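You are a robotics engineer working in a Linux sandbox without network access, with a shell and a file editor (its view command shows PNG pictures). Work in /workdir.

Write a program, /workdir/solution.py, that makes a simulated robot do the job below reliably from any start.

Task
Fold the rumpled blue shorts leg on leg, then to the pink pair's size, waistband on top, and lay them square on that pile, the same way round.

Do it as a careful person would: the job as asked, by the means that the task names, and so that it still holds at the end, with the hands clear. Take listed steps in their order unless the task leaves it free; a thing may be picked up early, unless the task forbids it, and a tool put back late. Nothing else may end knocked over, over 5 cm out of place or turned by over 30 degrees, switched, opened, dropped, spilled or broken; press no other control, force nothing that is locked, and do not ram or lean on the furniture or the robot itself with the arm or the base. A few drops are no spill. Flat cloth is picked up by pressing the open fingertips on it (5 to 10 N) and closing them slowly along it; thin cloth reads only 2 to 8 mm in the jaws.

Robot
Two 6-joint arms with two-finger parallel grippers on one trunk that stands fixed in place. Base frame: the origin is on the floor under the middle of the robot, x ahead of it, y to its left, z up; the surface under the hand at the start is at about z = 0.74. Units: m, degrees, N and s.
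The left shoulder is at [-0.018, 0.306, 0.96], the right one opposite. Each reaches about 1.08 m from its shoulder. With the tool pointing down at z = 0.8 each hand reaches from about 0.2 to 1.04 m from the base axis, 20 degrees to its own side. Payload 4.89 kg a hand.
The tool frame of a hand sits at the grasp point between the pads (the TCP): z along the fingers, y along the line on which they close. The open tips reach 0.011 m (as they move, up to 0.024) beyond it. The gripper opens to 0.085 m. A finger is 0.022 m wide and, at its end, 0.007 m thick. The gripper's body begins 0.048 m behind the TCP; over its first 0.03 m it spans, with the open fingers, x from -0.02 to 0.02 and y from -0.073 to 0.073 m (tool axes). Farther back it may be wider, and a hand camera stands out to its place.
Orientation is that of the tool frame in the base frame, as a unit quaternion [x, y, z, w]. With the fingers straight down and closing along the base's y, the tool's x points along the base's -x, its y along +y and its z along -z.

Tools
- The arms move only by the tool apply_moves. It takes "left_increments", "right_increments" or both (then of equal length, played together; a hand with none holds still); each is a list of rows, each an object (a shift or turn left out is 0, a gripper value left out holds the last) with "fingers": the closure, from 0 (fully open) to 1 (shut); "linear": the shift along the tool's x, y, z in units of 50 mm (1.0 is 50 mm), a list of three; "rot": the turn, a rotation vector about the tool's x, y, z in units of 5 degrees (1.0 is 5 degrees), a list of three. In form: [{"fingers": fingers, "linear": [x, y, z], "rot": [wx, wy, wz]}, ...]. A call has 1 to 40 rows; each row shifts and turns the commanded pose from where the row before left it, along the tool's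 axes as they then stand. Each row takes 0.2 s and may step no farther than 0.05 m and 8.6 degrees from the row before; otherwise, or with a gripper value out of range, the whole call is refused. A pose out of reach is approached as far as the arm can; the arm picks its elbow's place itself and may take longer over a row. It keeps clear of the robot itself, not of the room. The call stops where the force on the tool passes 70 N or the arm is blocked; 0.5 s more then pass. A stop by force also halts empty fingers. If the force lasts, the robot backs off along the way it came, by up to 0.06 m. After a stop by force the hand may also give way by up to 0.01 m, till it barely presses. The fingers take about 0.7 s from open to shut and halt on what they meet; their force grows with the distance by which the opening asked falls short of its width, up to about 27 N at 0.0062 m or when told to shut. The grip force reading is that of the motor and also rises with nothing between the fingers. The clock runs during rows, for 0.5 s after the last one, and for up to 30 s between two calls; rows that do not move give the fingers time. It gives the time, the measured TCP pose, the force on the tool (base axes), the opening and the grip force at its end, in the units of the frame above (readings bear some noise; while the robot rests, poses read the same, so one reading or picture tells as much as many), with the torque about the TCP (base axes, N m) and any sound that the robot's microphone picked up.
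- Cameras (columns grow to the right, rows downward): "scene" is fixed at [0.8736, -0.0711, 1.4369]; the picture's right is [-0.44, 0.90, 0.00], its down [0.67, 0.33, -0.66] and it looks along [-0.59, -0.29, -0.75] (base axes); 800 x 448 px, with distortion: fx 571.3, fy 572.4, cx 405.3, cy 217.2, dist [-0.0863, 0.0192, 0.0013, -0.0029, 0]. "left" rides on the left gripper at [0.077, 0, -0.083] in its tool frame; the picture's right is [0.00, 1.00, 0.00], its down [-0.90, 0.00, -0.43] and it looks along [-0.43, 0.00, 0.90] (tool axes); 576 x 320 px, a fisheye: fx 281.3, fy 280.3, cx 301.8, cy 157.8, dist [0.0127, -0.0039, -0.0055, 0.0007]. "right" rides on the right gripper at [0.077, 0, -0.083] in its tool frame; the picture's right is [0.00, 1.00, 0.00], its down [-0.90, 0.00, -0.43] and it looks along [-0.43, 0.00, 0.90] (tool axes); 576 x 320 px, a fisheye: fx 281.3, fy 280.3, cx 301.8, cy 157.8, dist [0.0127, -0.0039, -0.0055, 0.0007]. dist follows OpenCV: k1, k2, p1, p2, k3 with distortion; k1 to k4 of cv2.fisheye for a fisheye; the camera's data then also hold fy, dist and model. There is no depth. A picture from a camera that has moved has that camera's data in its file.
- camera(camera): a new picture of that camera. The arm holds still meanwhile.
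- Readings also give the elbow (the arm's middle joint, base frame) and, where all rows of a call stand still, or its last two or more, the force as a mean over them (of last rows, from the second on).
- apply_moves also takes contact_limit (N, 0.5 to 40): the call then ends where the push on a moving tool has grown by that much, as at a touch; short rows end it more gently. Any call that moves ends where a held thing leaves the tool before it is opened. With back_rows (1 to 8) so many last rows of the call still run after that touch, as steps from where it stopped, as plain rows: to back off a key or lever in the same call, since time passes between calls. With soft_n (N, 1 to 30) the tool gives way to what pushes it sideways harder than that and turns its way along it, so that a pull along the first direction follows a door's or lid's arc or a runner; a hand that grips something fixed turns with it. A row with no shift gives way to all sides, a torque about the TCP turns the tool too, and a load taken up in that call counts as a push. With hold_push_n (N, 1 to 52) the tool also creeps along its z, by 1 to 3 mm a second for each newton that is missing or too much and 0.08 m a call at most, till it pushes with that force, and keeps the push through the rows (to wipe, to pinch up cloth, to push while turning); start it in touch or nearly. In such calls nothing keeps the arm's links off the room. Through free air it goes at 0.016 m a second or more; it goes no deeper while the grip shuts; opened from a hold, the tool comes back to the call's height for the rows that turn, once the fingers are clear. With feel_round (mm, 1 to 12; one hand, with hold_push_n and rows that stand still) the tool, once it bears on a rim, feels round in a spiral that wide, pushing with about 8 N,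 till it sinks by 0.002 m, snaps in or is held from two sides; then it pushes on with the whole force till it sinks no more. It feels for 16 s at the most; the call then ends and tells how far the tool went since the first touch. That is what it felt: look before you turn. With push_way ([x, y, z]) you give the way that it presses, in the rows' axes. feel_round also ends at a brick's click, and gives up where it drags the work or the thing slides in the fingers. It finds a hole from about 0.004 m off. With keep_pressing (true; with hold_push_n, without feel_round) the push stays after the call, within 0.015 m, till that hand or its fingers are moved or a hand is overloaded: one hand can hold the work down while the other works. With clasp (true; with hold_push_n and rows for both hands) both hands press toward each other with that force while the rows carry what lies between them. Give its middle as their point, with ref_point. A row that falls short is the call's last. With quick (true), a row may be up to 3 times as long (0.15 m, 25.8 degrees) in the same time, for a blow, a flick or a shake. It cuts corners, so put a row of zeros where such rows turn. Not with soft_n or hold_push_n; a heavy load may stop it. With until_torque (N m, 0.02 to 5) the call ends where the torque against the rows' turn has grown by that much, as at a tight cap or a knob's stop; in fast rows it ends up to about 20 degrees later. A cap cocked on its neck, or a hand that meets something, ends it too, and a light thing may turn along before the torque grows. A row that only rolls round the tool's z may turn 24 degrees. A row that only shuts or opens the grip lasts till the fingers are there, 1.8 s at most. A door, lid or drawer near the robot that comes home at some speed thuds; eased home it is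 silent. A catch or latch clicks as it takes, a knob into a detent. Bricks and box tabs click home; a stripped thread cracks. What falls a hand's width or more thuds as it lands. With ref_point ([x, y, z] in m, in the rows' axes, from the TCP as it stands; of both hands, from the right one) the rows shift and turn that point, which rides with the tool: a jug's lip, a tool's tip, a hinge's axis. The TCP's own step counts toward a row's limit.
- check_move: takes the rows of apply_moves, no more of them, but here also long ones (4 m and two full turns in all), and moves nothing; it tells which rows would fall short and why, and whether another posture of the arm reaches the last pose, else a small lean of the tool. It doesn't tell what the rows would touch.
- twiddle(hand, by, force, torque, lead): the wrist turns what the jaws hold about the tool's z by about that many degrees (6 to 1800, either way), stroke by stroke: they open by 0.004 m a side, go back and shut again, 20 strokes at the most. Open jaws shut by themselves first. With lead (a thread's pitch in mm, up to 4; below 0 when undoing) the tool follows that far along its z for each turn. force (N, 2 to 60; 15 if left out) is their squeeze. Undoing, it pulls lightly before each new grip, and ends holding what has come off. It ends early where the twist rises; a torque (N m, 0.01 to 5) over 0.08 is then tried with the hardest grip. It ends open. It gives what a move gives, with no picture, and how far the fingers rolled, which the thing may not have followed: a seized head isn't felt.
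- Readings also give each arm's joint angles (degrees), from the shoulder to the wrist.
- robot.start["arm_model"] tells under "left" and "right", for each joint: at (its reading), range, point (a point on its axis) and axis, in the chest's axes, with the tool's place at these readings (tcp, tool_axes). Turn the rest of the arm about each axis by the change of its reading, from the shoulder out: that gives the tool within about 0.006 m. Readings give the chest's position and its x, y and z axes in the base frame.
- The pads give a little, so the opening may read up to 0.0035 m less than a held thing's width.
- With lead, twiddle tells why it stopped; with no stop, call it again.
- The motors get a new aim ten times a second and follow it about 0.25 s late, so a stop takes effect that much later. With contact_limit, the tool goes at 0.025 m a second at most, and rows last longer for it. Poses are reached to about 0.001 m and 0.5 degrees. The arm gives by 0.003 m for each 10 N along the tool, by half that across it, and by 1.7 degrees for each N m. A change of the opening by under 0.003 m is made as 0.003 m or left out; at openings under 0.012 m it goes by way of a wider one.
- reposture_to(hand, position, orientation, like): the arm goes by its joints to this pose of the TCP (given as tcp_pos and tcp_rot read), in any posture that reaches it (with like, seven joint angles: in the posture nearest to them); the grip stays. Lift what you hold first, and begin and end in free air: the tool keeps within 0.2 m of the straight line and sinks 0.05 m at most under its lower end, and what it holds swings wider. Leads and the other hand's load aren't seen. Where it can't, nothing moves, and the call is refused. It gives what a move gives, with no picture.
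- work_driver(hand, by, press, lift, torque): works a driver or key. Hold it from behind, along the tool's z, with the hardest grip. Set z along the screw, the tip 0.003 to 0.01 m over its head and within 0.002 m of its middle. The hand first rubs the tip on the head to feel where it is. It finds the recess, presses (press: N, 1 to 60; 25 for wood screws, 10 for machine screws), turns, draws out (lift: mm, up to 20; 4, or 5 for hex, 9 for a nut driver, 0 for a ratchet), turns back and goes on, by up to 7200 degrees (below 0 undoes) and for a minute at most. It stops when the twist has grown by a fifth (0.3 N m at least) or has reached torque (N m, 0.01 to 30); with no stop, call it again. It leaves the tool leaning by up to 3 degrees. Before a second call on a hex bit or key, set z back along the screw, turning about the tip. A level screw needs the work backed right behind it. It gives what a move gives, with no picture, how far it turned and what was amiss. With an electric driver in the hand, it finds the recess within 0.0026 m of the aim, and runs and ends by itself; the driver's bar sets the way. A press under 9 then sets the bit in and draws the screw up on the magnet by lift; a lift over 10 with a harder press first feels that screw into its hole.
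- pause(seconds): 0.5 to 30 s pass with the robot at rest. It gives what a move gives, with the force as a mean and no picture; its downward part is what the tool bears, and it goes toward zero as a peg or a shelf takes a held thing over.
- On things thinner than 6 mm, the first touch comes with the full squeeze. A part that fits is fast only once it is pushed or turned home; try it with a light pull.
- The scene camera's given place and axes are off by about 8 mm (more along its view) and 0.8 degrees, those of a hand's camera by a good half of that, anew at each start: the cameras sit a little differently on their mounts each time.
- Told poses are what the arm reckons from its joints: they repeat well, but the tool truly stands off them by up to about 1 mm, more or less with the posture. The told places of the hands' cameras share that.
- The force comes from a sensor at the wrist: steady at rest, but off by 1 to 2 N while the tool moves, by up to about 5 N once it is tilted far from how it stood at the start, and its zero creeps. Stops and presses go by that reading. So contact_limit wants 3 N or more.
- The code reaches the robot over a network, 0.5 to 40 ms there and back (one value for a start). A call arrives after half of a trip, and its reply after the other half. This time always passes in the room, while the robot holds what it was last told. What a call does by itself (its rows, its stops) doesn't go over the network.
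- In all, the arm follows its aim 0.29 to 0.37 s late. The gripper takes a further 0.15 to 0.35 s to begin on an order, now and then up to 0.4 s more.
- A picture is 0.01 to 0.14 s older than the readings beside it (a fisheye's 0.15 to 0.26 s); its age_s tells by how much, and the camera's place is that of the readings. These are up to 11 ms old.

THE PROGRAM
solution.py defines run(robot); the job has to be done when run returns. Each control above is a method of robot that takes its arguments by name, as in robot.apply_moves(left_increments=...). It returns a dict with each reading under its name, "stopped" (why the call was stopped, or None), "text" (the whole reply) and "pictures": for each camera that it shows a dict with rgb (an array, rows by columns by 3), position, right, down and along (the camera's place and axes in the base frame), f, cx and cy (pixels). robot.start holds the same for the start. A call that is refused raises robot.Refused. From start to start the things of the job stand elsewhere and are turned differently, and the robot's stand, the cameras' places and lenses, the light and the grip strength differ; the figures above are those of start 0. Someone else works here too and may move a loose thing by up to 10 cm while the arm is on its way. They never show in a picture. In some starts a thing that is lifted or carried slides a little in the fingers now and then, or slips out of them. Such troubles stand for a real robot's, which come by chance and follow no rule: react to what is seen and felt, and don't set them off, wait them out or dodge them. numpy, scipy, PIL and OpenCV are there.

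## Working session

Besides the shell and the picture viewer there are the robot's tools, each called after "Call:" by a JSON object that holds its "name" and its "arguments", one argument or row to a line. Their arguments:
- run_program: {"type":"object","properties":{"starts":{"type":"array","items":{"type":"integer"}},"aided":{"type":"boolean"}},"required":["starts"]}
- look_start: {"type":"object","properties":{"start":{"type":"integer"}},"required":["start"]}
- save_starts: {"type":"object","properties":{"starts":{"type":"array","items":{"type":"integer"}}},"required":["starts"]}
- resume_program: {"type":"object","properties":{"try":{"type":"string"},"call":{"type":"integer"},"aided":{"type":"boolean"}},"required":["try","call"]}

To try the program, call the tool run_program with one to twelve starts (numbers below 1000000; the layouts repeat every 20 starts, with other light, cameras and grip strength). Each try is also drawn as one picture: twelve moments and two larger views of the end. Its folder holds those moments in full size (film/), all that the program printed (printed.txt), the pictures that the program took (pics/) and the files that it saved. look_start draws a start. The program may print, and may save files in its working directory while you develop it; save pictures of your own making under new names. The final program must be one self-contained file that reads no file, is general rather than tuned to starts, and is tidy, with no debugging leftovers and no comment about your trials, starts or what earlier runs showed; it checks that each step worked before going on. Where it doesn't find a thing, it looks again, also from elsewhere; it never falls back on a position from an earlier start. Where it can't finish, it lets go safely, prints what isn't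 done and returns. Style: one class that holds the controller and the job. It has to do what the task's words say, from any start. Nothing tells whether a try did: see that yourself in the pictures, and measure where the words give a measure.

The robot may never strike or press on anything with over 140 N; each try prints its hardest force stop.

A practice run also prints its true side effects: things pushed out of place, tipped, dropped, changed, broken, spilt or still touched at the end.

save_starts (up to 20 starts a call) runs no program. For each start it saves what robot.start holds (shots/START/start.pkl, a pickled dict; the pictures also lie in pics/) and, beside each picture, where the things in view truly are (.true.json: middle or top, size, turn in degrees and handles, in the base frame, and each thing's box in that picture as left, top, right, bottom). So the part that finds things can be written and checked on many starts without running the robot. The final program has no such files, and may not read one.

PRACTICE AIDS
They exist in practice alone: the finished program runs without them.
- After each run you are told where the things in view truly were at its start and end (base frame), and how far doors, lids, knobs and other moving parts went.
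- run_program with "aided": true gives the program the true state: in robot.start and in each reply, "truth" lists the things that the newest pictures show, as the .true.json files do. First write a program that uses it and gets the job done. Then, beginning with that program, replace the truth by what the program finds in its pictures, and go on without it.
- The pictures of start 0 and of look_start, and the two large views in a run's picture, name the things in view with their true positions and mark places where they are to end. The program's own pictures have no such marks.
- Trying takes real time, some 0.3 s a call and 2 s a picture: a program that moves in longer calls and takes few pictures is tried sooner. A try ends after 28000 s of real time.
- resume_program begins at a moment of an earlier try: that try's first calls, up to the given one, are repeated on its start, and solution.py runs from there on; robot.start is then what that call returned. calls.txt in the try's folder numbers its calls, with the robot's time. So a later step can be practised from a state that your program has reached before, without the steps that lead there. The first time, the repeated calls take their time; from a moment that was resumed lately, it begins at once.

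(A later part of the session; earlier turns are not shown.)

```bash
        first, last = (self.middle + [-0.1, SIDE[hand] * y] for y in (-0.18, 0.26))
        self.carry([{hand: pose_at(start[:2], max(start[2] - TABLE, 0.35), start[3])}, {hand: pose_at(first, 0.64, start[3])}], 0.22)
        self.carry([{hand: pose_at(first + 0.1 * (last - first), 0.52, start[3])}, {hand: pose_at(last, 0.04, start[3])}])
        self.release([hand])
        self.let_go = []

    def shake_out(self, shorts, point):
        way = inward(shorts, point)
        plans = [self.plan_pinches({h: (point + 0.022 * way, heading(way) + 90)}, 0.0, 60) for h in HANDS]
        poses, _ = min(plans, key=lambda plan: plan[1])
        hand, = poses
        self.stand_aside(*set(HANDS) - {hand})
        self.pinch(poses, 0.04)
        self.trail(hand)

    def stand_aside(self, hand):
        y = max(self.middle[1] + 0.45, 0.3) if hand == "left" else self.middle[1] - 0.42
        self.move([{hand: pose_at((0.45, y), 0.4, 0.0)}], opening=JAW)

    def plan_pair(self, grips):
        """Shares two grips out between the hands."""
        plans = []
        for left, right in permutations(grips):
            turn = wrap(90 - heading(left[0] - right[0]))
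            if abs(turn) < 125:
                poses, cost = self.plan_pinches({"left": left, "right": right}, turn, 60)
                plans.append((poses, cost + 0.3 * abs(turn)))
        return min(plans, key=lambda plan: plan[1])

    def spread(self, pinches, widest, taut, slack):
        """Lifts the shorts in both hands, stretches them and lays them out toward the robot."""
        self.pinch(pinches, 0.04)
        start, poses = self.hold()
        hang = np.array([max(self.room.near + 0.15, 0.46), self.middle[1], 0.51, 90, start[4]])
        self.carry([poses(*start + (hang - start) * [t, t, rise, t, 1]) for t, rise in ((0.05, 0.2), (0.25, 0.45), (0.5, 0.7), (0.75, 0.9), (1, 1))], 0.22)
        least = self.tension()
        while hang[4] < widest and self.tension() < least + taut:
            hang[4] += 0.01 if self.tension() > least + 0.8 or widest < 0.4 else 0.025
            self.carry([poses(*hang)])
            least = min(least, self.tension())
        span = min(hang[4] - slack, 0.6)
        end = np.array([self.room.near + 0.06, self.middle[1] - 0.01, 0.012, 90, min(span, 0.54)])
        far = workable(poses(end[0] + 0.52, end[1], 0.47, 90, span), self.room)
        far = np.array([min(far["left"][0], 1.0), end[1], 0.47, 90, span])
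        end[0] = max(end[0], 0.32)
        self.carry([poses(*far + (end - far) * [t, t, t, t, t * t]) for t in np.linspace(0, 1, 10)], 0.42)
        self.release(HANDS)

    def open_out(self, shorts):
        """Spreads the shorts by two far-apart corners other than the pair last held."""
        def merit(pair):
            (a, angle_a), (b, angle_b) = pair
            again = len(self.let_go) == 2 and all(distance(self.let_go, p).min() < 0.12 for p in (a, b))
            return distance(a, b) - 0.002 * (max(angle_a, 95) + max(angle_b, 95)) - again

        for pair in sorted(combinations(corners(shorts), 2), key=merit, reverse=True)[:5]:
            poses, cost = self.plan_pair([(p + 0.022 * inward(shorts, p), heading(inward(shorts, p)) + 90) for p, _ in pair])
            if trespass(poses, self.room).max() < 0.008:
                return self.spread(poses, 0.66, 2.5, 0.02)
        self.shake_out(shorts, min(corners(shorts), key=lambda corner: corner[1])[0])

    def lay_flat(self, waist):
        grips = [(end + 0.022 * unit(waist.middle - end) + 0.012 * waist.down, heading(waist.down)) for end in waist.ends]
        self.spread(self.plan_pair(grips)[0], 0.345, 1.3, 0.0)

    def fold_legs(self, waist, tilt=28.0, steep=28.0):
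        """Lifts the shorts by their centre line, so that the legs fall together, and lays them on their side."""
        down = unit(waist.crotch - waist.middle)
        grips = {"left": (waist.crotch - 0.016 * down, heading(down) + 90), "right": (waist.middle + 0.02 * down, heading(down) + 90)}
        self.pinch(self.plan_pinches(grips, 70 - heading(down))[0], 0.045)
        start, poses = self.hold()
        span, way = start[4], toward(-20)
        drop, depth = span * toward(tilt)[1], toward(tilt) @ [0.3, 0.43] + 0.03
        waist_end = np.array([min(self.room.back - 0.12, 0.93), self.home[1] + 0.33])
        end = waist_end + span / 2 * toward(tilt)[0] * toward(70)
        top = np.array([*end - way * depth, depth + 0.01 - drop / 2, 70, span])
        self.carry([poses(*start + (top - start) * [t, t, rise, turn, 1], slope)
                    for t, rise, turn, slope in ((0, 0.25, 0, tilt), (0, 0.55, 0.1, (tilt + steep) / 2), (0.1, 0.95, 0.3, steep), (0.5, 1, 0.65, steep), (1, 1, 1, tilt))])
        low = poses(*end - way * drop, 0.01 + drop / 2, 70, span, tilt)
        self.carry([poses(*top + [*way * 0.12, -0.12, 0, 0], tilt), low, {**low, "right": low["right"] + [*way * drop, -drop, 0, 0, 0]}], 0.16)
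        self.release(HANDS)

    def lay_path(self, centre, span):
        """Holds along which the hanging, folded shorts are laid on a pile there."""
        fold = centre - 0.107 * self.pile.up
        return [(*fold + ahead * self.pile.up, PILE + height, heading(-self.pile.out), span)
                for ahead, height in ((0.285, 0.295), (0.27, 0.255), (0.14, 0.125), (0.0, 0.015))]

    def room_needed(self, span):
        """How far the pile has to come out along the table for both hands to work over it."""
        for shift in np.arange(0.0, 0.25, 0.02):
            fits = True
            for (x, y, height, angle, _), most in zip(self.lay_path(self.pile.centre + [0, shift], span), (45, 45, 35, 25)):
                poses = leaned({h: pose_at((x, y) + SIDE[h] * span / 2 * toward(angle), height, -90) for h in HANDS}, self.room)
                fits &= trespass(poses, self.room).max() < 0.005 and all(np.linalg.norm(p[4:]) < most for p in poses.values())
            if fits:
                break
        return shift

    def draw_pile(self, by):
        """Slides the pile to the left under the right hand's fingertips."""
        spot = self.pile.centre + [-0.005, 0.045]
        self.move([{"right": pose_at(spot, PILE + 0.08, -90)}], opening=JAW)
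        self.follow([{"right": pose_at(spot, PILE - shortening(JAW), -90)}], 0.1)
        self.send({"right": [{}] * 5}, hold_push_n=16)
        count = int(by / 0.014) + 1
        self.send({"right": [{"linear": (axes(self.pose("right"))[1] * (by + 0.008) / count / 0.05).tolist()}] * count}, hold_push_n=16)
        self.move([self.lifted(["right"], 0.1)], 0.2)

    def push_pile_home(self):
        """Pushes the pile back to its place by its side."""
        def tips(centre, gap, height):
            return {"right": pose_at(centre + [-0.009, self.pile.size[1] / 2 + gap], height, -90, (0, -25))}

        self.move([tips(self.pile.centre, 0.045, 0.12)], opening=JAW)
        self.follow([tips(self.pile.centre, 0.045, 0.001)], 0.15)
        self.follow([tips(self.home, 0.011, 0.001)], 0.06)
        self.follow([tips(self.home, 0.05, 0.01), tips(self.home, 0.06, 0.15)], 0.2)
        self.pile.centre = self.home

    def fold_grips(self, shorts, strip):
        def edge_point(origin, length, side):
            points = shorts.outline[((shorts.outline - shorts.centre) @ strip.out * side > 0) & (np.abs(distance(shorts.outline, origin) - length) < 0.012)]
            return points.mean(0)

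        inner, outer = edge_point(strip.waist_in, 0.268, -1), edge_point(strip.waist_out, 0.285, 1)
        line = unit(outer - inner)
        return {"left": (inner + 0.035 * line, heading(line) + 90), "right": (outer - 0.03 * line, heading(line) + 90)}

    def fold_onto_pile(self, shorts, strip):
        """Lifts the shorts across the hips, so that they fold to size, and lays them on the pile, waistband on top."""
        grips = self.fold_grips(shorts, strip)
        line = grips["left"][0] - grips["right"][0]
        self.see_pile(self.pile.centre)
        shift = self.room_needed(np.linalg.norm(line) + 0.012)
        if shift:
            self.draw_pile(shift)
            self.see_pile(self.pile.centre + [0, shift])
        self.pinch(self.plan_pinches(grips, wrap(heading(-self.pile.out) - heading(line)))[0], 0.065)
        start, poses = self.hold()
        top, *rest = self.lay_path(self.pile.centre, start[4] + 0.012)
        self.carry([poses(*start + (top - start) * [t, t, rise, turn, rise])
                    for t, rise, turn in ((0, 0.4, 0), (0, 0.85, 0), (0.05, 1, 0.3), (0.3, 1, 0.6), (0.7, 1, 0.9), (1, 1, 1))], 0.16)
        self.carry([poses(*hold) for hold in rest], 0.12)
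        self.release(HANDS, 0.05)
        self.stand_aside("left")
        if shift:
            self.push_pile_home()

    def recover(self):
        holding = [h for h in HANDS if self.holds(h)]
        self.move([self.lifted(HANDS, 0.05)], 0.2)
        if len(holding) == 1 and self.pose(holding[0])[2] > TABLE + 0.15:
            self.stand_aside(*set(HANDS) - set(holding))
            self.trail(*holding)
        else:
            self.release(HANDS)
        self.let_go = []
E
cat > dev/spy.py <<'E'

# ======== development only
import time as _t, traceback as _tb
class Spy:
    def __init__(s,robot):
        s.r=robot;s.start=robot.start;s.Refused=robot.Refused;s.n=0;s.t0=_t.time();s.f=open('log.txt','w',buffering=1);s.truth=None;s.things={};s.t=0
        s.tr(robot.start);global SPY;SPY=s
    def tr(s,st):
        for o in st.get('truth') or []:
            s.things[o['name']]=o
            if o['name']=='blue shorts':
                s.truth=o;print('    T',o.get('own_corners'),o.get('neck'),o.get('lies_open'),'top',o.get('top_z'),o.get('corners'),file=s.f)
    def __getattr__(s,name):
        def call(**k):
            st=getattr(s.r,name)(**k);s.n+=1;s.t=st.get('time',s.t)
            o={a:(len(b) if a.endswith('ments') else b) for a,b in k.items() if b is not False}
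            o=' '.join(f"{a.replace('_increments','')}={b}" for a,b in o.items())
            extra=[l[:200] for l in st['text'].split('\n') if any(w in l for w in('reach','stopped','sound','short','slip','clear','heard','meet')) and not l.startswith('tru')]
            if name=='camera': print(f'[{s.n}] camera {o}',file=s.f)
            else: print(f"[{s.n} t={s.t:.0f} r={_t.time()-s.t0:.0f}] {o}",*[f"| {h[0]} {np.round(st[h+'_tcp_pos'],3).tolist()} F{st[h+'_ft_force']} w{st[h+'_grip_width']*1000:.1f} g{st[h+'_grip_force']:.0f}" for h in HANDS if h+'_increments' in k],*['!!'+e for e in extra],file=s.f)
            s.tr(st);return st
        return call
def note(*a): print('  #',*a,file=SPY.f)
_tv=top_view
def top_view(p,h):
    global VIEW;VIEW=_tv(p,h);return VIEW
def show(job,tag,shape=None,pts=(),lines=(),box=None):
    v=VIEW;im=np.clip(v.rgb*(170/max(np.percentile(v.rgb[...,1][v.seen],85),1)),0,255).astype(np.uint8)[::-1,::-1,::-1].copy()
    H,W=im.shape[:2];px=lambda p:(int(round(W-1-(p[1]-GRID[0,0,1])/CELL)),int(round(H-1-(p[0]-GRID[0,0,0])/CELL)))
    if shape:
        for p in shape.outline[::4]: im[px(p)[::-1]]=(255,255,255)
    for l in lines: cv2.polylines(im,[np.array([px(p) for p in l])],True,(0,255,255),1)
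    t=SPY.truth
    if t and 'own_corners' in t:
        for n,p in zip(['H','H','W','W','n'],t['own_corners']+[t['neck']]): cv2.circle(im,px(p),2,(0,0,255),-1);cv2.putText(im,n,px(p),0,.4,(0,0,255),1)
    for p in pts: cv2.circle(im,px(p),4,(0,255,0),1)
    c,r=box or (job.middle,.37);a,b=px(c+r);n=int(2*r/CELL)
    im=np.pad(im,((200,200),(200,200),(0,0)))[b+200:b+200+n,a+200:a+200+n].copy()
    cv2.putText(im,f'{SPY.n} {tag}',(3,n-5),0,.45,(0,255,255),1)
    cv2.imwrite(f'v{SPY.n:03d}_{tag.split()[0]}.png',im)
STARTS= [(0.5545, -0.0814), (0.5577, 0.0542), (0.5438, 0.1358), (0.56, 0.0202), (0.5437, 0.1365), (0.4737, 0.0186), (0.5667, 0.3462), (0.537, 0.1614), (0.6899, 0.2535), (0.6615, 0.2617), (0.5109, 0.2304), (0.5601, 0.0247), (0.5593, 0.254), (0.649, 0.2517), (0.5972, 0.0573), (0.6639, 0.2889), (0.4735, -0.0262), (0.5506, 0.105), (0.5186, 0.2129), (0.5595, -0.0428)]
E
cat > dev/t_bear.py <<'E'
def run(robot):
    robot=Spy(robot);j=ShortsFolder(robot);j.get_bearings()
    c=np.array(robot.things['folded pink shorts']['centre'][:2]);r=j.room
    note('pile',(j.pile.centre-c).round(4),j.pile.size.round(3),round(heading(j.pile.up),1),round(heading(j.pile.out),1),'room',np.round([r.near-c[0],r.back-c[0],r.side-c[1],r.left-c[1]],3),'shift',j.room_needed(.215),'t',robot.t)
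    note({h:(m*1000).round(1).tolist() for h,m in j.mounts.items()})
    show(j,'room',lines=[[(r.near,r.side),(r.back,r.side),(r.back,r.left),(r.near,r.left)]],box=(j.middle-[0,.1],.62))
E
cat dev/fake.py; cat dev/main.py dev/spy.py dev/t_bear.py > solution.py; python3 - <<'E'
import sys,time;sys.path.insert(0,'/workdir/dev')
from main import *
P={0:(.522,-.766),1:(.422,-.566),2:(.472,-.566),3:(.522,-.666),5:(.572,-.716),6:(.422,-.366),7:(.622,-.466),9:(.572,-.416),11:(.572,-.666),12:(.522,-.466),13:(.472,-.416),14:(.422,-.616),16:(.422,-.666),18:(.722,-.466),19:(.472,-.666)}
for k,(px,py) in P.items():
    j=ShortsFolder(SimpleNamespace(start={}));j.room=SimpleNamespace(near=px-.21,back=px+.47,side=py-.172,left=py+.85)
    j.pile=SimpleNamespace(centre=np.array([px,py+.005]),up=toward(1),out=toward(-89),size=np.array([.273,.305]))
    t=time.time();s=j.room_needed(.215)
    L=[leaned({h: pose_at((x, y) + SIDE[h] * .215 / 2 * toward(a), z, -90) for h in HANDS}, j.room) for x,y,z,a,_ in j.lay_path(j.pile.centre+[0,s],.215)]
    print(k,round(s,2),round(time.time()-t,1),[[round(np.linalg.norm(p[4:])) for p in l.values()] for l in L])
E
```

```text
"""dry run: kinematic fake robot to catch exceptions"""
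import sys,pickle,json,os;sys.path.insert(0,'/workdir');os.chdir('/tmp')
import numpy as np,solution as S
from scipy.spatial.transform import Rotation as Rot
import cv2
class Fake:
    class Refused(Exception): pass
    def __init__(s,i):
        s.start=pickle.load(open(f'/workdir/shots/{i}/start.pkl','rb'));s.st=dict(s.start);s.st['text']=''
        s.start['truth']=sum([json.load(open(f'/workdir/shots/{i}/pics/000_{c}.true.json'))['things'] for c in('scene','left','right')],[])
        px,py=[o for o in s.start['truth'] if 'pink s' in o['name']][0]['centre'][:2];s.M=np.array([max(px-.18,.36),py+.5]);s.k=0
    def pause(s,seconds): return s.st
    def apply_moves(s,**k):
        for h in S.HANDS:
            p=np.array(s.st[h+'_tcp_pos']);R=Rot.from_quat(s.st[h+'_tcp_rot'])
            for r in k.get(h+'_increments',[]):
                m=3 if k.get('quick') else 1
                assert np.linalg.norm(r.get('linear',0))<=m and np.linalg.norm(r.get('rot',0))<=1.72*m
                p=p+R.apply(r.get('linear',[0,0,0]))*.05;R=R*Rot.from_rotvec(np.array(r.get('rot',[0,0,0]))*5,degrees=True)
                if 'fingers' in r: assert 0<=r['fingers']<=1;s.st[h+'_grip_width']=max(.085*(1-r['fingers']),.004)
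                if S.extension(h,p,R.as_matrix())>.815: print('reach',h,p.round(2))
            s.st[h+'_tcp_pos']=p.tolist();s.st[h+'_tcp_rot']=R.as_quat().tolist();s.st[h+'_mean force']=[0,0,0]
        return s.st
    def camera(s,camera):
        p=np.array(s.st[camera+'_tcp_pos']);R=Rot.from_quat(s.st[camera+'_tcp_rot']).as_matrix()
        pic=dict(s.start['pictures'][camera],position=p+R@[.077,0,-.083],right=R[:,1],down=R@[-.9,0,-.43],along=R@[-.43,0,.9])
        P=s.M+np.array([[.47,.29],[.47,-.29],[0,-.185],[0,.185]]);im=np.full((320,576,3),(200,160,100),np.uint8)
        cv2.fillPoly(im,[S.project(pic,np.c_[P,[.74]*4])[0].astype(np.int32)],(70,110,160));pic['rgb']=im;s.k+=1
        if s.k<8: P[2]=P[3]
        return dict(s.st,pictures={camera:pic},truth=[dict(name='blue shorts',own_corners=np.c_[P,[.74]*4].tolist(),neck=[*s.M,.74],lies_open=.9)])
for i in sys.argv[1:]: print(i);S.run(Fake(int(i)))
0 0.24 1.4 [[47, 0], [41, 0], [17, 0], [0, 0]]
1 0.0 0.1 [[40, 15], [35, 14], [15, 6], [5, 3]]
2 0.02 0.2 [[43, 12], [38, 12], [16, 6], [1, 0]]
3 0.16 0.8 [[42, 0], [37, 0], [13, 0], [0, 0]]
5 0.24 1.3 [[45, 0], [39, 0], [14, 0], [0, 0]]
6 0.02 0.3 [[8, 24], [8, 24], [7, 23], [8, 23]]
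7 0.04 0.3 [[44, 16], [38, 16], [12, 15], [0, 11]]
9 0.0 0.2 [[34, 27], [29, 27], [10, 26], [6, 23]]
11 0.2 1.0 [[43, 0], [37, 0], [12, 0], [0, 0]]
12 0.0 0.2 [[35, 24], [30, 24], [7, 21], [0, 13]]
13 0.0 0.2 [[20, 26], [15, 26], [6, 24], [3, 16]]
14 0.04 0.3 [[43, 3], [38, 2], [17, 0], [3, 0]]
16 0.08 0.5 [[45, 0], [40, 0], [19, 0], [5, 0]]
18 0.16 0.7 [[44, 4], [38, 0], [8, 0], [0, 0]]
19 0.12 0.6 [[43, 0], [38, 0], [16, 0], [1, 0]]
```

```bash
cd /workdir && wc -l dev/*.py && ls
```

```text
   253 dev/core.py
    33 dev/dbg.py
    17 dev/e1.py
    11 dev/e10.py
    28 dev/e2.py
    91 dev/e3.py
    19 dev/e4.py
    23 dev/e5.py
    23 dev/e6.py
    10 dev/e7.py
    29 dev/e8.py
    19 dev/e9.py
    31 dev/fake.py
    35 dev/geo.py
    68 dev/j1.py
   176 dev/j2.py
    99 dev/j3.py
   165 dev/j4.py
    24 dev/kin.py
    19 dev/last.py
    95 dev/lib.py
   647 dev/main.py
    13 dev/mont.py
     7 dev/resume_tail.py
    41 dev/spy.py
    16 dev/t1.py
     6 dev/t_bear.py
    14 dev/v.py
  2012 total
dev
pics
runs
shots
solution.py
start0
```

```bash
cd /workdir && sed -n 1,420p dev/main.py
```

```text
"""Folds the blue shorts leg on leg, then to the pink pair's size, and lays them on that pile.

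A pose is [x, y, z, yaw, lean_x, lean_y]: the place of the shut fingertips, the tool's turn about
the vertical, and how far the fingers swing from straight down toward the base's x and y (degrees).
"""
from itertools import combinations, permutations, product
from types import SimpleNamespace

import cv2
import numpy as np
from scipy import ndimage, optimize
from scipy.spatial.transform import Rotation as Rot

HANDS = ("left", "right")
SIDE = {"left": 1.0, "right": -1.0}
TABLE = 0.74
PILE = 0.032
JAW = 0.085
TIP = 0.023
CAMERA = np.array([0.077, 0.0, -0.083 - TIP])
STRETCHED = 0.80
GIRTH = np.array([0.085, 0.085, 0.08, 0.08, 0.08, 0.07, 0.04])
CELL = 0.002
GRID = np.stack(np.meshgrid(np.arange(0.1, 1.3, CELL), np.arange(-1.1, 1.1, CELL), indexing="ij"), -1)


def unit(v):
    return np.asarray(v, float) / (np.linalg.norm(v) + 1e-12)


def distance(a, b):
    return np.linalg.norm(np.subtract(a, b), axis=-1)


def heading(v):
    return float(np.degrees(np.arctan2(v[1], v[0])))


def toward(angle):
    return np.array([np.cos(np.radians(angle)), np.sin(np.radians(angle))])


def left_of(v):
    return np.array([-v[1], v[0]])


def wrap(angle, period=360.0):
    return (angle + period / 2) % period - period / 2


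# ---------------------------------------------------------------- the arms

def pose_at(xy, height, yaw, lean=(0.0, 0.0)):
    return np.array([xy[0], xy[1], TABLE + height, yaw, lean[0], lean[1]])


def axes(pose):
    swing = Rot.from_rotvec([pose[5], -pose[4], 0.0], degrees=True)
    return (swing * Rot.from_rotvec([0.0, 0.0, pose[3]], degrees=True)).as_matrix() * [-1, 1, -1]


def shortening(opening):
    """How far the fingertips draw back as the jaws open."""
    return TIP + 0.0332 - np.sqrt(0.0572 ** 2 - (opening / 2 - 0.006) ** 2)


def shoulder(hand):
    return np.array([0.06, 0.42 * SIDE[hand], 0.96])


def pan(hand, wrist):
    """The heading of the arm's plane when its wrist is there."""
    d = wrist[:2] - shoulder(hand)[:2]
    return heading(d) + SIDE[hand] * np.degrees(np.arcsin(min(0.134 / np.linalg.norm(d), 1.0)))


def skeleton(hand, pose):
    """Both sides of the elbow, the three wrist joints, the gripper's body and its camera."""
    R = axes(pose)
    wrist = pose[:3] - (0.242 + TIP) * R[:, 2]
    out = np.append(toward(pan(hand, wrist)), 0.0)
    across = np.append(left_of(out), 0.0)
    offset = 0.134 * SIDE[hand] * across
    knuckle = wrist - 0.1 * unit(np.cross(R[:, 2], across))
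    arm = knuckle + offset - shoulder(hand)
    length = np.linalg.norm(arm)
    rise = np.arctan2(arm[2], arm @ out) + np.arccos(min((0.425 ** 2 + length ** 2 - 0.392 ** 2) / (0.85 * length), 1.0))
    elbow = shoulder(hand) + 0.425 * (np.cos(rise) * out + [0, 0, np.sin(rise)])
    return np.array([elbow - offset, elbow, knuckle + offset, knuckle, wrist,
                     pose[:3] - 0.09 * R[:, 2], pose[:3] + R @ CAMERA])


def trespass(poses, room):
    """By how much the poses overstep the arms' reach, the walls, the table and each other (m)."""
    over, beads = [], []
    for hand, pose in poses.items():
        bones = skeleton(hand, pose)
        over += [distance(bones[2], shoulder(hand)) - STRETCHED,
                 0.3 - distance(bones[4, :2], shoulder(hand)[:2]),
                 max(np.max(bones[:, 0] + GIRTH), pose[0] + 0.04) - room.back,
                 room.side - min(np.min(bones[:, 1] - GIRTH), pose[1] - 0.03),
                 min(pose[2], TABLE + 0.1) + 0.045 - bones[6, 2]]
        chain = np.column_stack([bones, 0.88 * GIRTH])
        beads.append(np.linspace(chain[:-1], chain[1:], 6).reshape(-1, 4))
    if len(beads) == 2:
        a, b = beads[0][:, None], beads[1]
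        over.append(np.max(a[..., 3] + b[:, 3] - distance(a[..., :3], b[:, :3])))
    return np.maximum(over, 0.0)


def leaned(poses, room):
    """The poses with the fingers leaned by as little as makes them workable."""
    def with_lean(extra):
        return {h: p + [0, 0, 0, 0, *e] for (h, p), e in zip(poses.items(), extra.reshape(-1, 2))}

    def cost(extra):
        return np.append(extra, 2000 * trespass(with_lean(extra), room))

    if not trespass(poses, room).any():
        return poses
    return with_lean(optimize.least_squares(cost, np.ones(2 * len(poses)), bounds=(-55, 55), ftol=1e-3, max_nfev=30).x)


def workable(poses, room):
    """The leaned poses, drawn in toward easy reach together where leaning is not enough."""
    for _ in range(30):
        result = leaned(poses, room)
        over = trespass(result, room).max()
        if over < 0.006:
            break
        inward = unit([0.55, 0.0] - np.mean([p[:2] for p in poses.values()], 0)) * [1.0, 0.3]
        poses = {h: p + [*unit(inward) * max(over, 0.01), 0, 0, 0, 0] for h, p in poses.items()}
    return result


# ---------------------------------------------------------------- the pictures

def project(pic, points):
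    """Pixels of base-frame points in a hand camera's fisheye picture, and their angle off its axis."""
    x, y, z = np.moveaxis((points - pic.position) @ pic.axes, -1, 0)
    r = np.hypot(x, y) + 1e-12
    angle = np.arctan2(r, z)
    bent = angle * np.polyval([*pic.dist[3::-1], 1.0], angle ** 2) / r
    return np.stack([pic.f * x * bent + pic.cx, pic.fy * y * bent + pic.cy], -1).astype(np.float32), angle


def past_fingers(pic, pose):
    """The pixels that the open fingers of the camera's own hand leave free."""
    mask = np.ones(pic.rgb.shape[:2], np.uint8)
    parts = (((-0.016, 0.016), (0.037, 0.057), (-0.053, -0.008)), ((-0.02, 0.022), (0.034, 0.072), (-0.073, -0.045)))
    for side, part in product((-1, 1), parts):
        box = np.array(list(product(*part))) * [1, side, 1]
        cv2.fillConvexPoly(mask, cv2.convexHull(project(pic, pose[:3] + box @ axes(pose).T)[0].astype(np.int32)), 0)
    return mask


def top_view(pictures, height):
    """The pictures merged into a map of the level plane that high over the table."""
    plane = np.dstack([GRID, np.full(GRID.shape[:2], TABLE + height)])
    total, weights = np.zeros(plane.shape), np.zeros(plane.shape[:2])
    for pic in pictures:
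        pixels, angle = project(pic, plane)
        weight = cv2.remap(pic.free, pixels, None, cv2.INTER_NEAREST) * (angle < 0.98) / distance(plane, pic.position) ** 16
        total += cv2.remap(pic.rgb, pixels, None, cv2.INTER_LINEAR, borderMode=cv2.BORDER_REPLICATE) * weight[..., None]
        weights += weight
    rgb = total / np.maximum(weights, 1e-9)[..., None]
    r, g, b = np.log(cv2.GaussianBlur(rgb, (0, 0), 0.8) + 5).transpose(2, 0, 1)
    cold, magenta = b - r, r + b - 2 * g
    return SimpleNamespace(rgb=rgb, seen=weights > 0, cold=cold, magenta=magenta, blue=cold > 0.14,
                           pink=(magenta > 0.15) & (cold > -0.62) & (cold < 0.05))


def mount_error(first, second):
    """The camera's turn and shift on its mount, from two pictures taken at one place with the hand turned."""
    views = [top_view([pic], 0.01) for pic in (first, second)]
    grey = [v.rgb[..., 0] / (cv2.GaussianBlur(v.rgb[..., 0], (0, 0), 6) + 10) for v in views]
    grey = [np.clip(250 * g - 110, 0, 255).astype(np.uint8) for g in grey]
    shared = ndimage.minimum_filter(views[0].seen & views[1].seen, 41).astype(np.uint8)
    spots = cv2.goodFeaturesToTrack(grey[0], 80, 0.02, 8, mask=shared, blockSize=9)
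    if spots is None:
        return np.zeros(6)
    moved, found, _ = cv2.calcOpticalFlowPyrLK(*grey, spots, None, winSize=(25, 25), maxLevel=1)
    marks = [np.insert(GRID[0, 0] + CELL * p[found == 1][:, ::-1], 2, TABLE + 0.01, 1) for p in (spots, moved)]

    def corrected(pic, points, error):
        rays = Rot.from_rotvec(pic.axes @ error[:3]).apply(points - pic.position)
        origin = pic.position + pic.axes @ error[3:]
        return (origin + rays * (points[:, 2:] - origin[2]) / rays[:, 2:])[:, :2]

    def misfit(error):
        apart = corrected(first, marks[0], error) - corrected(second, marks[1], error)
        return np.append(np.arcsinh(apart / 0.0007), error / np.repeat([0.008, 0.004], 3))

    return optimize.least_squares(misfit, np.zeros(6), x_scale=0.005).x


def patch(mask, least=0.012):
    """The largest patch in a mask of the map, or None if it is smaller than `least` (m^2)."""
    labels, _ = ndimage.label(ndimage.binary_opening(mask, np.ones((3, 3))))
    sizes = np.bincount(labels.ravel(), minlength=2)[1:] * CELL ** 2
    if sizes.max() < least:
        return None
    mask = ndimage.binary_fill_holes(labels == 1 + sizes.argmax())
    contour = cv2.findContours(mask.astype(np.uint8), cv2.RETR_EXTERNAL, cv2.CHAIN_APPROX_NONE)[0][0][:, 0]
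    points = GRID[mask]
    return SimpleNamespace(mask=mask, points=points, centre=points.mean(0), area=len(points) * CELL ** 2,
                           outline=GRID[contour[:, 1], contour[:, 0]])


def extreme(shape, direction):
    return shape.outline[np.argmax(shape.outline @ direction)]


def inward(shape, point):
    return unit(shape.points[distance(shape.points, point) < 0.045].mean(0) - point)


def corners(shape):
    """The outline's outward corners, each with its angle."""
    angles = np.array([np.sum(distance(shape.points, p) < 0.04) for p in shape.outline[::2]]) * CELL ** 2 * 360 / (np.pi * 0.04 ** 2)
    angles += np.linspace(0, 0.01, len(angles))
    sharp = (angles == ndimage.minimum_filter1d(angles, 21, mode="wrap")) & (angles < 150)
    return list(zip(shape.outline[::2][sharp], angles[sharp]))


def notches(shape):
    """The deepest point of each bay in the outline, with the bay's depth and width."""
    hull = np.sort(cv2.convexHull(shape.outline.astype(np.float32), returnPoints=False).ravel())
    for a, b in zip(hull, np.append(hull[1:], hull[0] + len(shape.outline))):
        bay = np.take(shape.outline, range(a, b + 1), 0, mode="wrap")
        depth = np.abs((bay - bay[0]) @ left_of(unit(bay[-1] - bay[0])))
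        if depth.max() > 0.03:
            yield bay[depth > depth.max() - 0.004].mean(0), depth.max()


def find_waistband(shape):
    """The waistband's ends and the crotch, if the shorts lie spread with these in their outline."""
    best = None
    for ((a, angle_a), (b, angle_b)), (crotch, depth) in product(combinations(corners(shape), 2), notches(shape)):
        middle, across = (a + b) / 2, unit(a - b)
        down = left_of(across) * np.sign(left_of(across) @ (crotch - middle))
        edge = np.linspace(a, b, 12)
        flaws = [(distance(a, b) - 0.36) / 0.06, ((crotch - middle) @ down - 0.29) / 0.06, (crotch - middle) @ across / 0.08,
                 distance(edge[:, None], shape.outline).min(1).max() / 0.035, max(angle_a, angle_b) / 140, 0.13 / shape.area]
        if np.abs(flaws).max() < 1 and (best is None or np.linalg.norm(flaws) < best.flaw):
            best = SimpleNamespace(ends=(a, b), middle=middle, down=down, crotch=crotch, depth=depth, flaw=np.linalg.norm(flaws))
    return best


def lies_flat(shape, waist):
    """Whether both legs lie out straight beside each other."""
    down = unit(waist.crotch - waist.middle)
    probes = [waist.crotch + down * along + left_of(down) * side * out
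              for side in (-1, 1) for along, out in ((0.135, 0.1), (0.125, 0.18), (0.0, 0.215))]
    return shape.area > 0.19 and all(distance(shape.points, p).min() < 0.004 for p in probes)


def find_strip(shape):
    """The corners of the shorts, if they lie smoothly leg on leg."""
    down = np.linalg.eigh(np.cov(shape.points.T))[1][:, 1]
    down *= -np.sign(np.sum(((shape.points - shape.centre) @ down) ** 3))
    out = left_of(down)
    waist_in, waist_out, hem_in, hem_out = (extreme(shape, a * down + b * out) for a, b in ((-1, -0.9), (-1, 0.7), (1, -0.8), (1, 0.8)))
    flaws = [(distance(waist_in, waist_out) - 0.18) / 0.035, (distance(hem_in, hem_out) - 0.235) / 0.045,
             (distance(waist_in, hem_in) - 0.47) / 0.04, (distance(waist_out, hem_out) - 0.465) / 0.05, (shape.area - 0.113) / 0.014]
    return SimpleNamespace(waist_in=waist_in, waist_out=waist_out, hem_in=hem_in, hem_out=hem_out, down=down, out=out,
                           flaws=np.array(flaws))


def find_pile(shape):
    """The pink pair's middle and size, the way from its fold to its waistband, and that to its open side."""
    centre, size, angle = cv2.minAreaRect(shape.outline.astype(np.float32))
    out = toward(angle if size[0] > size[1] else angle + 90)
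    empty = centre - shape.centre
    return SimpleNamespace(centre=np.array(centre), size=np.sort(size), out=out * np.sign(out @ empty),
                           up=left_of(out) * np.sign(left_of(out) @ empty))


def find_room(view, shorts, pink):
    """The table's near edge, the walls behind it and beside the pile, and where other things begin on its left."""
    cloth = ndimage.maximum_filter(shorts.mask | pink.mask, 13)
    around = ndimage.maximum_filter(shorts.mask, 61) & view.seen & ~cloth
    clear = cloth | ((np.abs(view.cold - np.median(view.cold[around])) < 0.24) & (view.magenta < 0.08))
    xs, ys = GRID[:, 0, 0], GRID[0, :, 1]
    lane = np.abs(ys - shorts.centre[1]) < 0.25
    off = xs[clear[:, lane].mean(1) < 0.4]
    near, back = np.max(off[off < shorts.centre[0]], initial=xs[0]), np.min(off[off > shorts.centre[0]], initial=xs[-1])
    things = ndimage.binary_opening(view.seen & ~clear, np.ones((5, 5)))[(xs > near + 0.03) & (xs < back - 0.03)]
    left = np.min(ys[things.any(0) & (ys > shorts.points[:, 1].max())], initial=shorts.centre[1] + 0.45)
    return SimpleNamespace(near=near, back=back - 0.01, left=left, side=pink.points[:, 1].min() - 0.025)


# ---------------------------------------------------------------- the robot and its job

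class Setback(Exception):
    """A step went wrong; the hands let go and the job goes on from what is then seen."""


class ShortsFolder:
    def __init__(self, robot):
        self.robot = robot
        self.state = robot.start
        self.mounts = {h: np.zeros(6) for h in HANDS}
        self.room = SimpleNamespace(back=np.inf, side=-np.inf)
        self.pile = None
        self.let_go = []

    # Moving

    def pose(self, hand):
        R = Rot.from_quat(self.state[hand + "_tcp_rot"]).as_matrix()
        tip = self.state[hand + "_tcp_pos"] + TIP * R[:, 2]
        _, _, z, w = Rot.from_matrix(R * [-1, 1, -1]).as_quat()
        arm = pan(hand, tip - 0.265 * R[:, 2])
        lean = unit(R[:2, 2]) * np.degrees(np.arccos(min(-R[2, 2], 1.0)))
        return np.array([*tip, arm + wrap(2 * heading((w, z)) - arm), *lean])

    def send(self, rows, **options):
        self.state = self.robot.apply_moves(**{h + "_increments": r for h, r in rows.items()}, **options)
        if self.state["stopped"]:
            raise Setback(self.state["stopped"])

    def follow(self, path, speed, opening=None):
        """Takes the hands in straight lines through a list of {hand: pose}."""
        step, turn = 0.2 * speed, 15.0 if speed > 0.22 else 7.0
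        at = {h: self.pose(h) for h in path[0]}
        rows = {h: [] for h in at}
        for goal in path:
            count = int(max(max(distance(goal[h][:3], at[h][:3]) / step, distance(goal[h][3:], at[h][3:]) / turn) for h in at)) + 1
            for h in at:
                line = np.linspace(at[h], goal[h], count + 1)
                for a, b in zip(line, line[1:]):
                    A, B = axes(a), axes(b)
                    shift = b[:3] - a[:3] - TIP * (B[:, 2] - A[:, 2])
                    rows[h].append({"linear": (A.T @ shift / 0.05).tolist(),
                                    "rot": (Rot.from_matrix(A.T @ B).as_rotvec(degrees=True) / 5).tolist(),
                                    **({} if opening is None else {"fingers": 1 - opening / JAW})})
            at = goal
        for i in range(0, max(map(len, rows.values())), 40):
            self.send({h: r[i:i + 40] for h, r in rows.items()}, quick=speed > 0.22)
        if any(distance(self.pose(h)[:3], at[h][:3]) > 0.025 for h in at):
            raise Setback("a hand fell short of its goal")

    def move(self, path, speed=0.4, opening=None):
        """Follows the path, with the fingers leaned as reach, the walls and the other arm demand."""
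        at = {h: self.pose(h) for h in path[0]}
        steps = []
        for goal in path:
            count = int(max(distance(goal[h][:3], at[h][:3]) for h in at) / 0.12) + 1
            steps += [workable({h: at[h] + (goal[h] - at[h]) * (i + 1) / count for h in at}, self.room) for i in range(count)]
            at = goal
        self.follow(steps, speed, opening)

    def lifted(self, hands, by):
        return {h: self.pose(h) + [0, 0, by, 0, 0, 0] for h in hands}

    # Looking

    def look(self, places, yaws, height=0.54):
        """Pictures from straight above the places, {hand: xy}."""
        goals = {}
        for h, xy in places.items():
            goals[h] = pose_at(xy, height, yaws[h], -15 * toward(yaws[h]))
            goals[h][:3] -= axes(goals[h]) @ CAMERA
        self.move([goals], opening=JAW)
        self.state = self.robot.pause(seconds=0.5)
        pictures = []
        for h in places:
            pic = SimpleNamespace(**self.robot.camera(camera=h)["pictures"][h])
            told = np.column_stack([pic.right, pic.down, pic.along])
            pic.axes = told @ Rot.from_rotvec(self.mounts[h][:3]).as_matrix()
            pic.position = pic.position + told @ self.mounts[h][3:]
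            pic.free = past_fingers(pic, self.pose(h))
            pictures.append(pic)
        return pictures

    def look_around(self, xy, yaw=90.0):
        return self.look({h: np.add(xy, [0, 0.18 * SIDE[h]]) for h in HANDS}, {h: yaw * SIDE[h] for h in HANDS})

    def get_bearings(self):
        """Finds the shorts and the pile, trues the hand cameras and measures the free part of the table."""
        for place in ((0.52, 0.05), (0.7, 0.05), (0.52, 0.3)):
            view = top_view(self.look_around(place, 0.0), 0.02)
            shorts, pink = patch(view.blue), patch(view.pink)
            if shorts and pink:
                break
        else:
            raise Setback("the blue shorts and the pink pair are not both in sight")
        self.room.side = pink.points[:, 1].min() - 0.025
        for h, *pair in zip(HANDS, self.look_around(shorts.centre, 0.0), self.look_around(shorts.centre)):
            self.mounts[h] = mount_error(*pair)
        pictures = self.look_around(shorts.centre) + self.look_around(shorts.centre, 0.0)
        pink = self.see_pile(pink.centre)
        view = top_view(pictures, 0.0)
        self.room = find_room(view, patch(view.blue) or shorts, pink)
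        self.home = self.pile.centre
        self.middle = np.array([(self.room.near + self.room.back) / 2, (self.room.left + pink.points[:, 1].max()) / 2])

    def see_pile(self, about):
        view = top_view(self.look({"right": about + [0, 0.07]}, {"right": 0.0}, 0.5), PILE - 0.004)
        pink = patch(view.pink)
        self.pile = find_pile(pink)
        return pink

    def survey(self):
        view = top_view(self.look_around(self.middle - [0.05, 0]), 0.008)
        return patch(view.blue)

    # Holding cloth

    def surface(self, xy):
        offset = xy - self.pile.centre
        return PILE if np.all(np.abs([offset @ self.pile.up, offset @ self.pile.out]) < self.pile.size / 2 + 0.02) else 0.0

    def plan_pinches(self, grips, turn, free=0.0):
        """The best poses for {hand: (xy, heading of the jaws)} from which the hands can turn on by `turn`, and their cost."""
        choices = []
        for h, (xy, jaws) in grips.items():
            options = []
            for flip, off, pitch in product((-90, 90), np.arange(-free, free + 1, 30.0), range(-32, 33, 8)):
```

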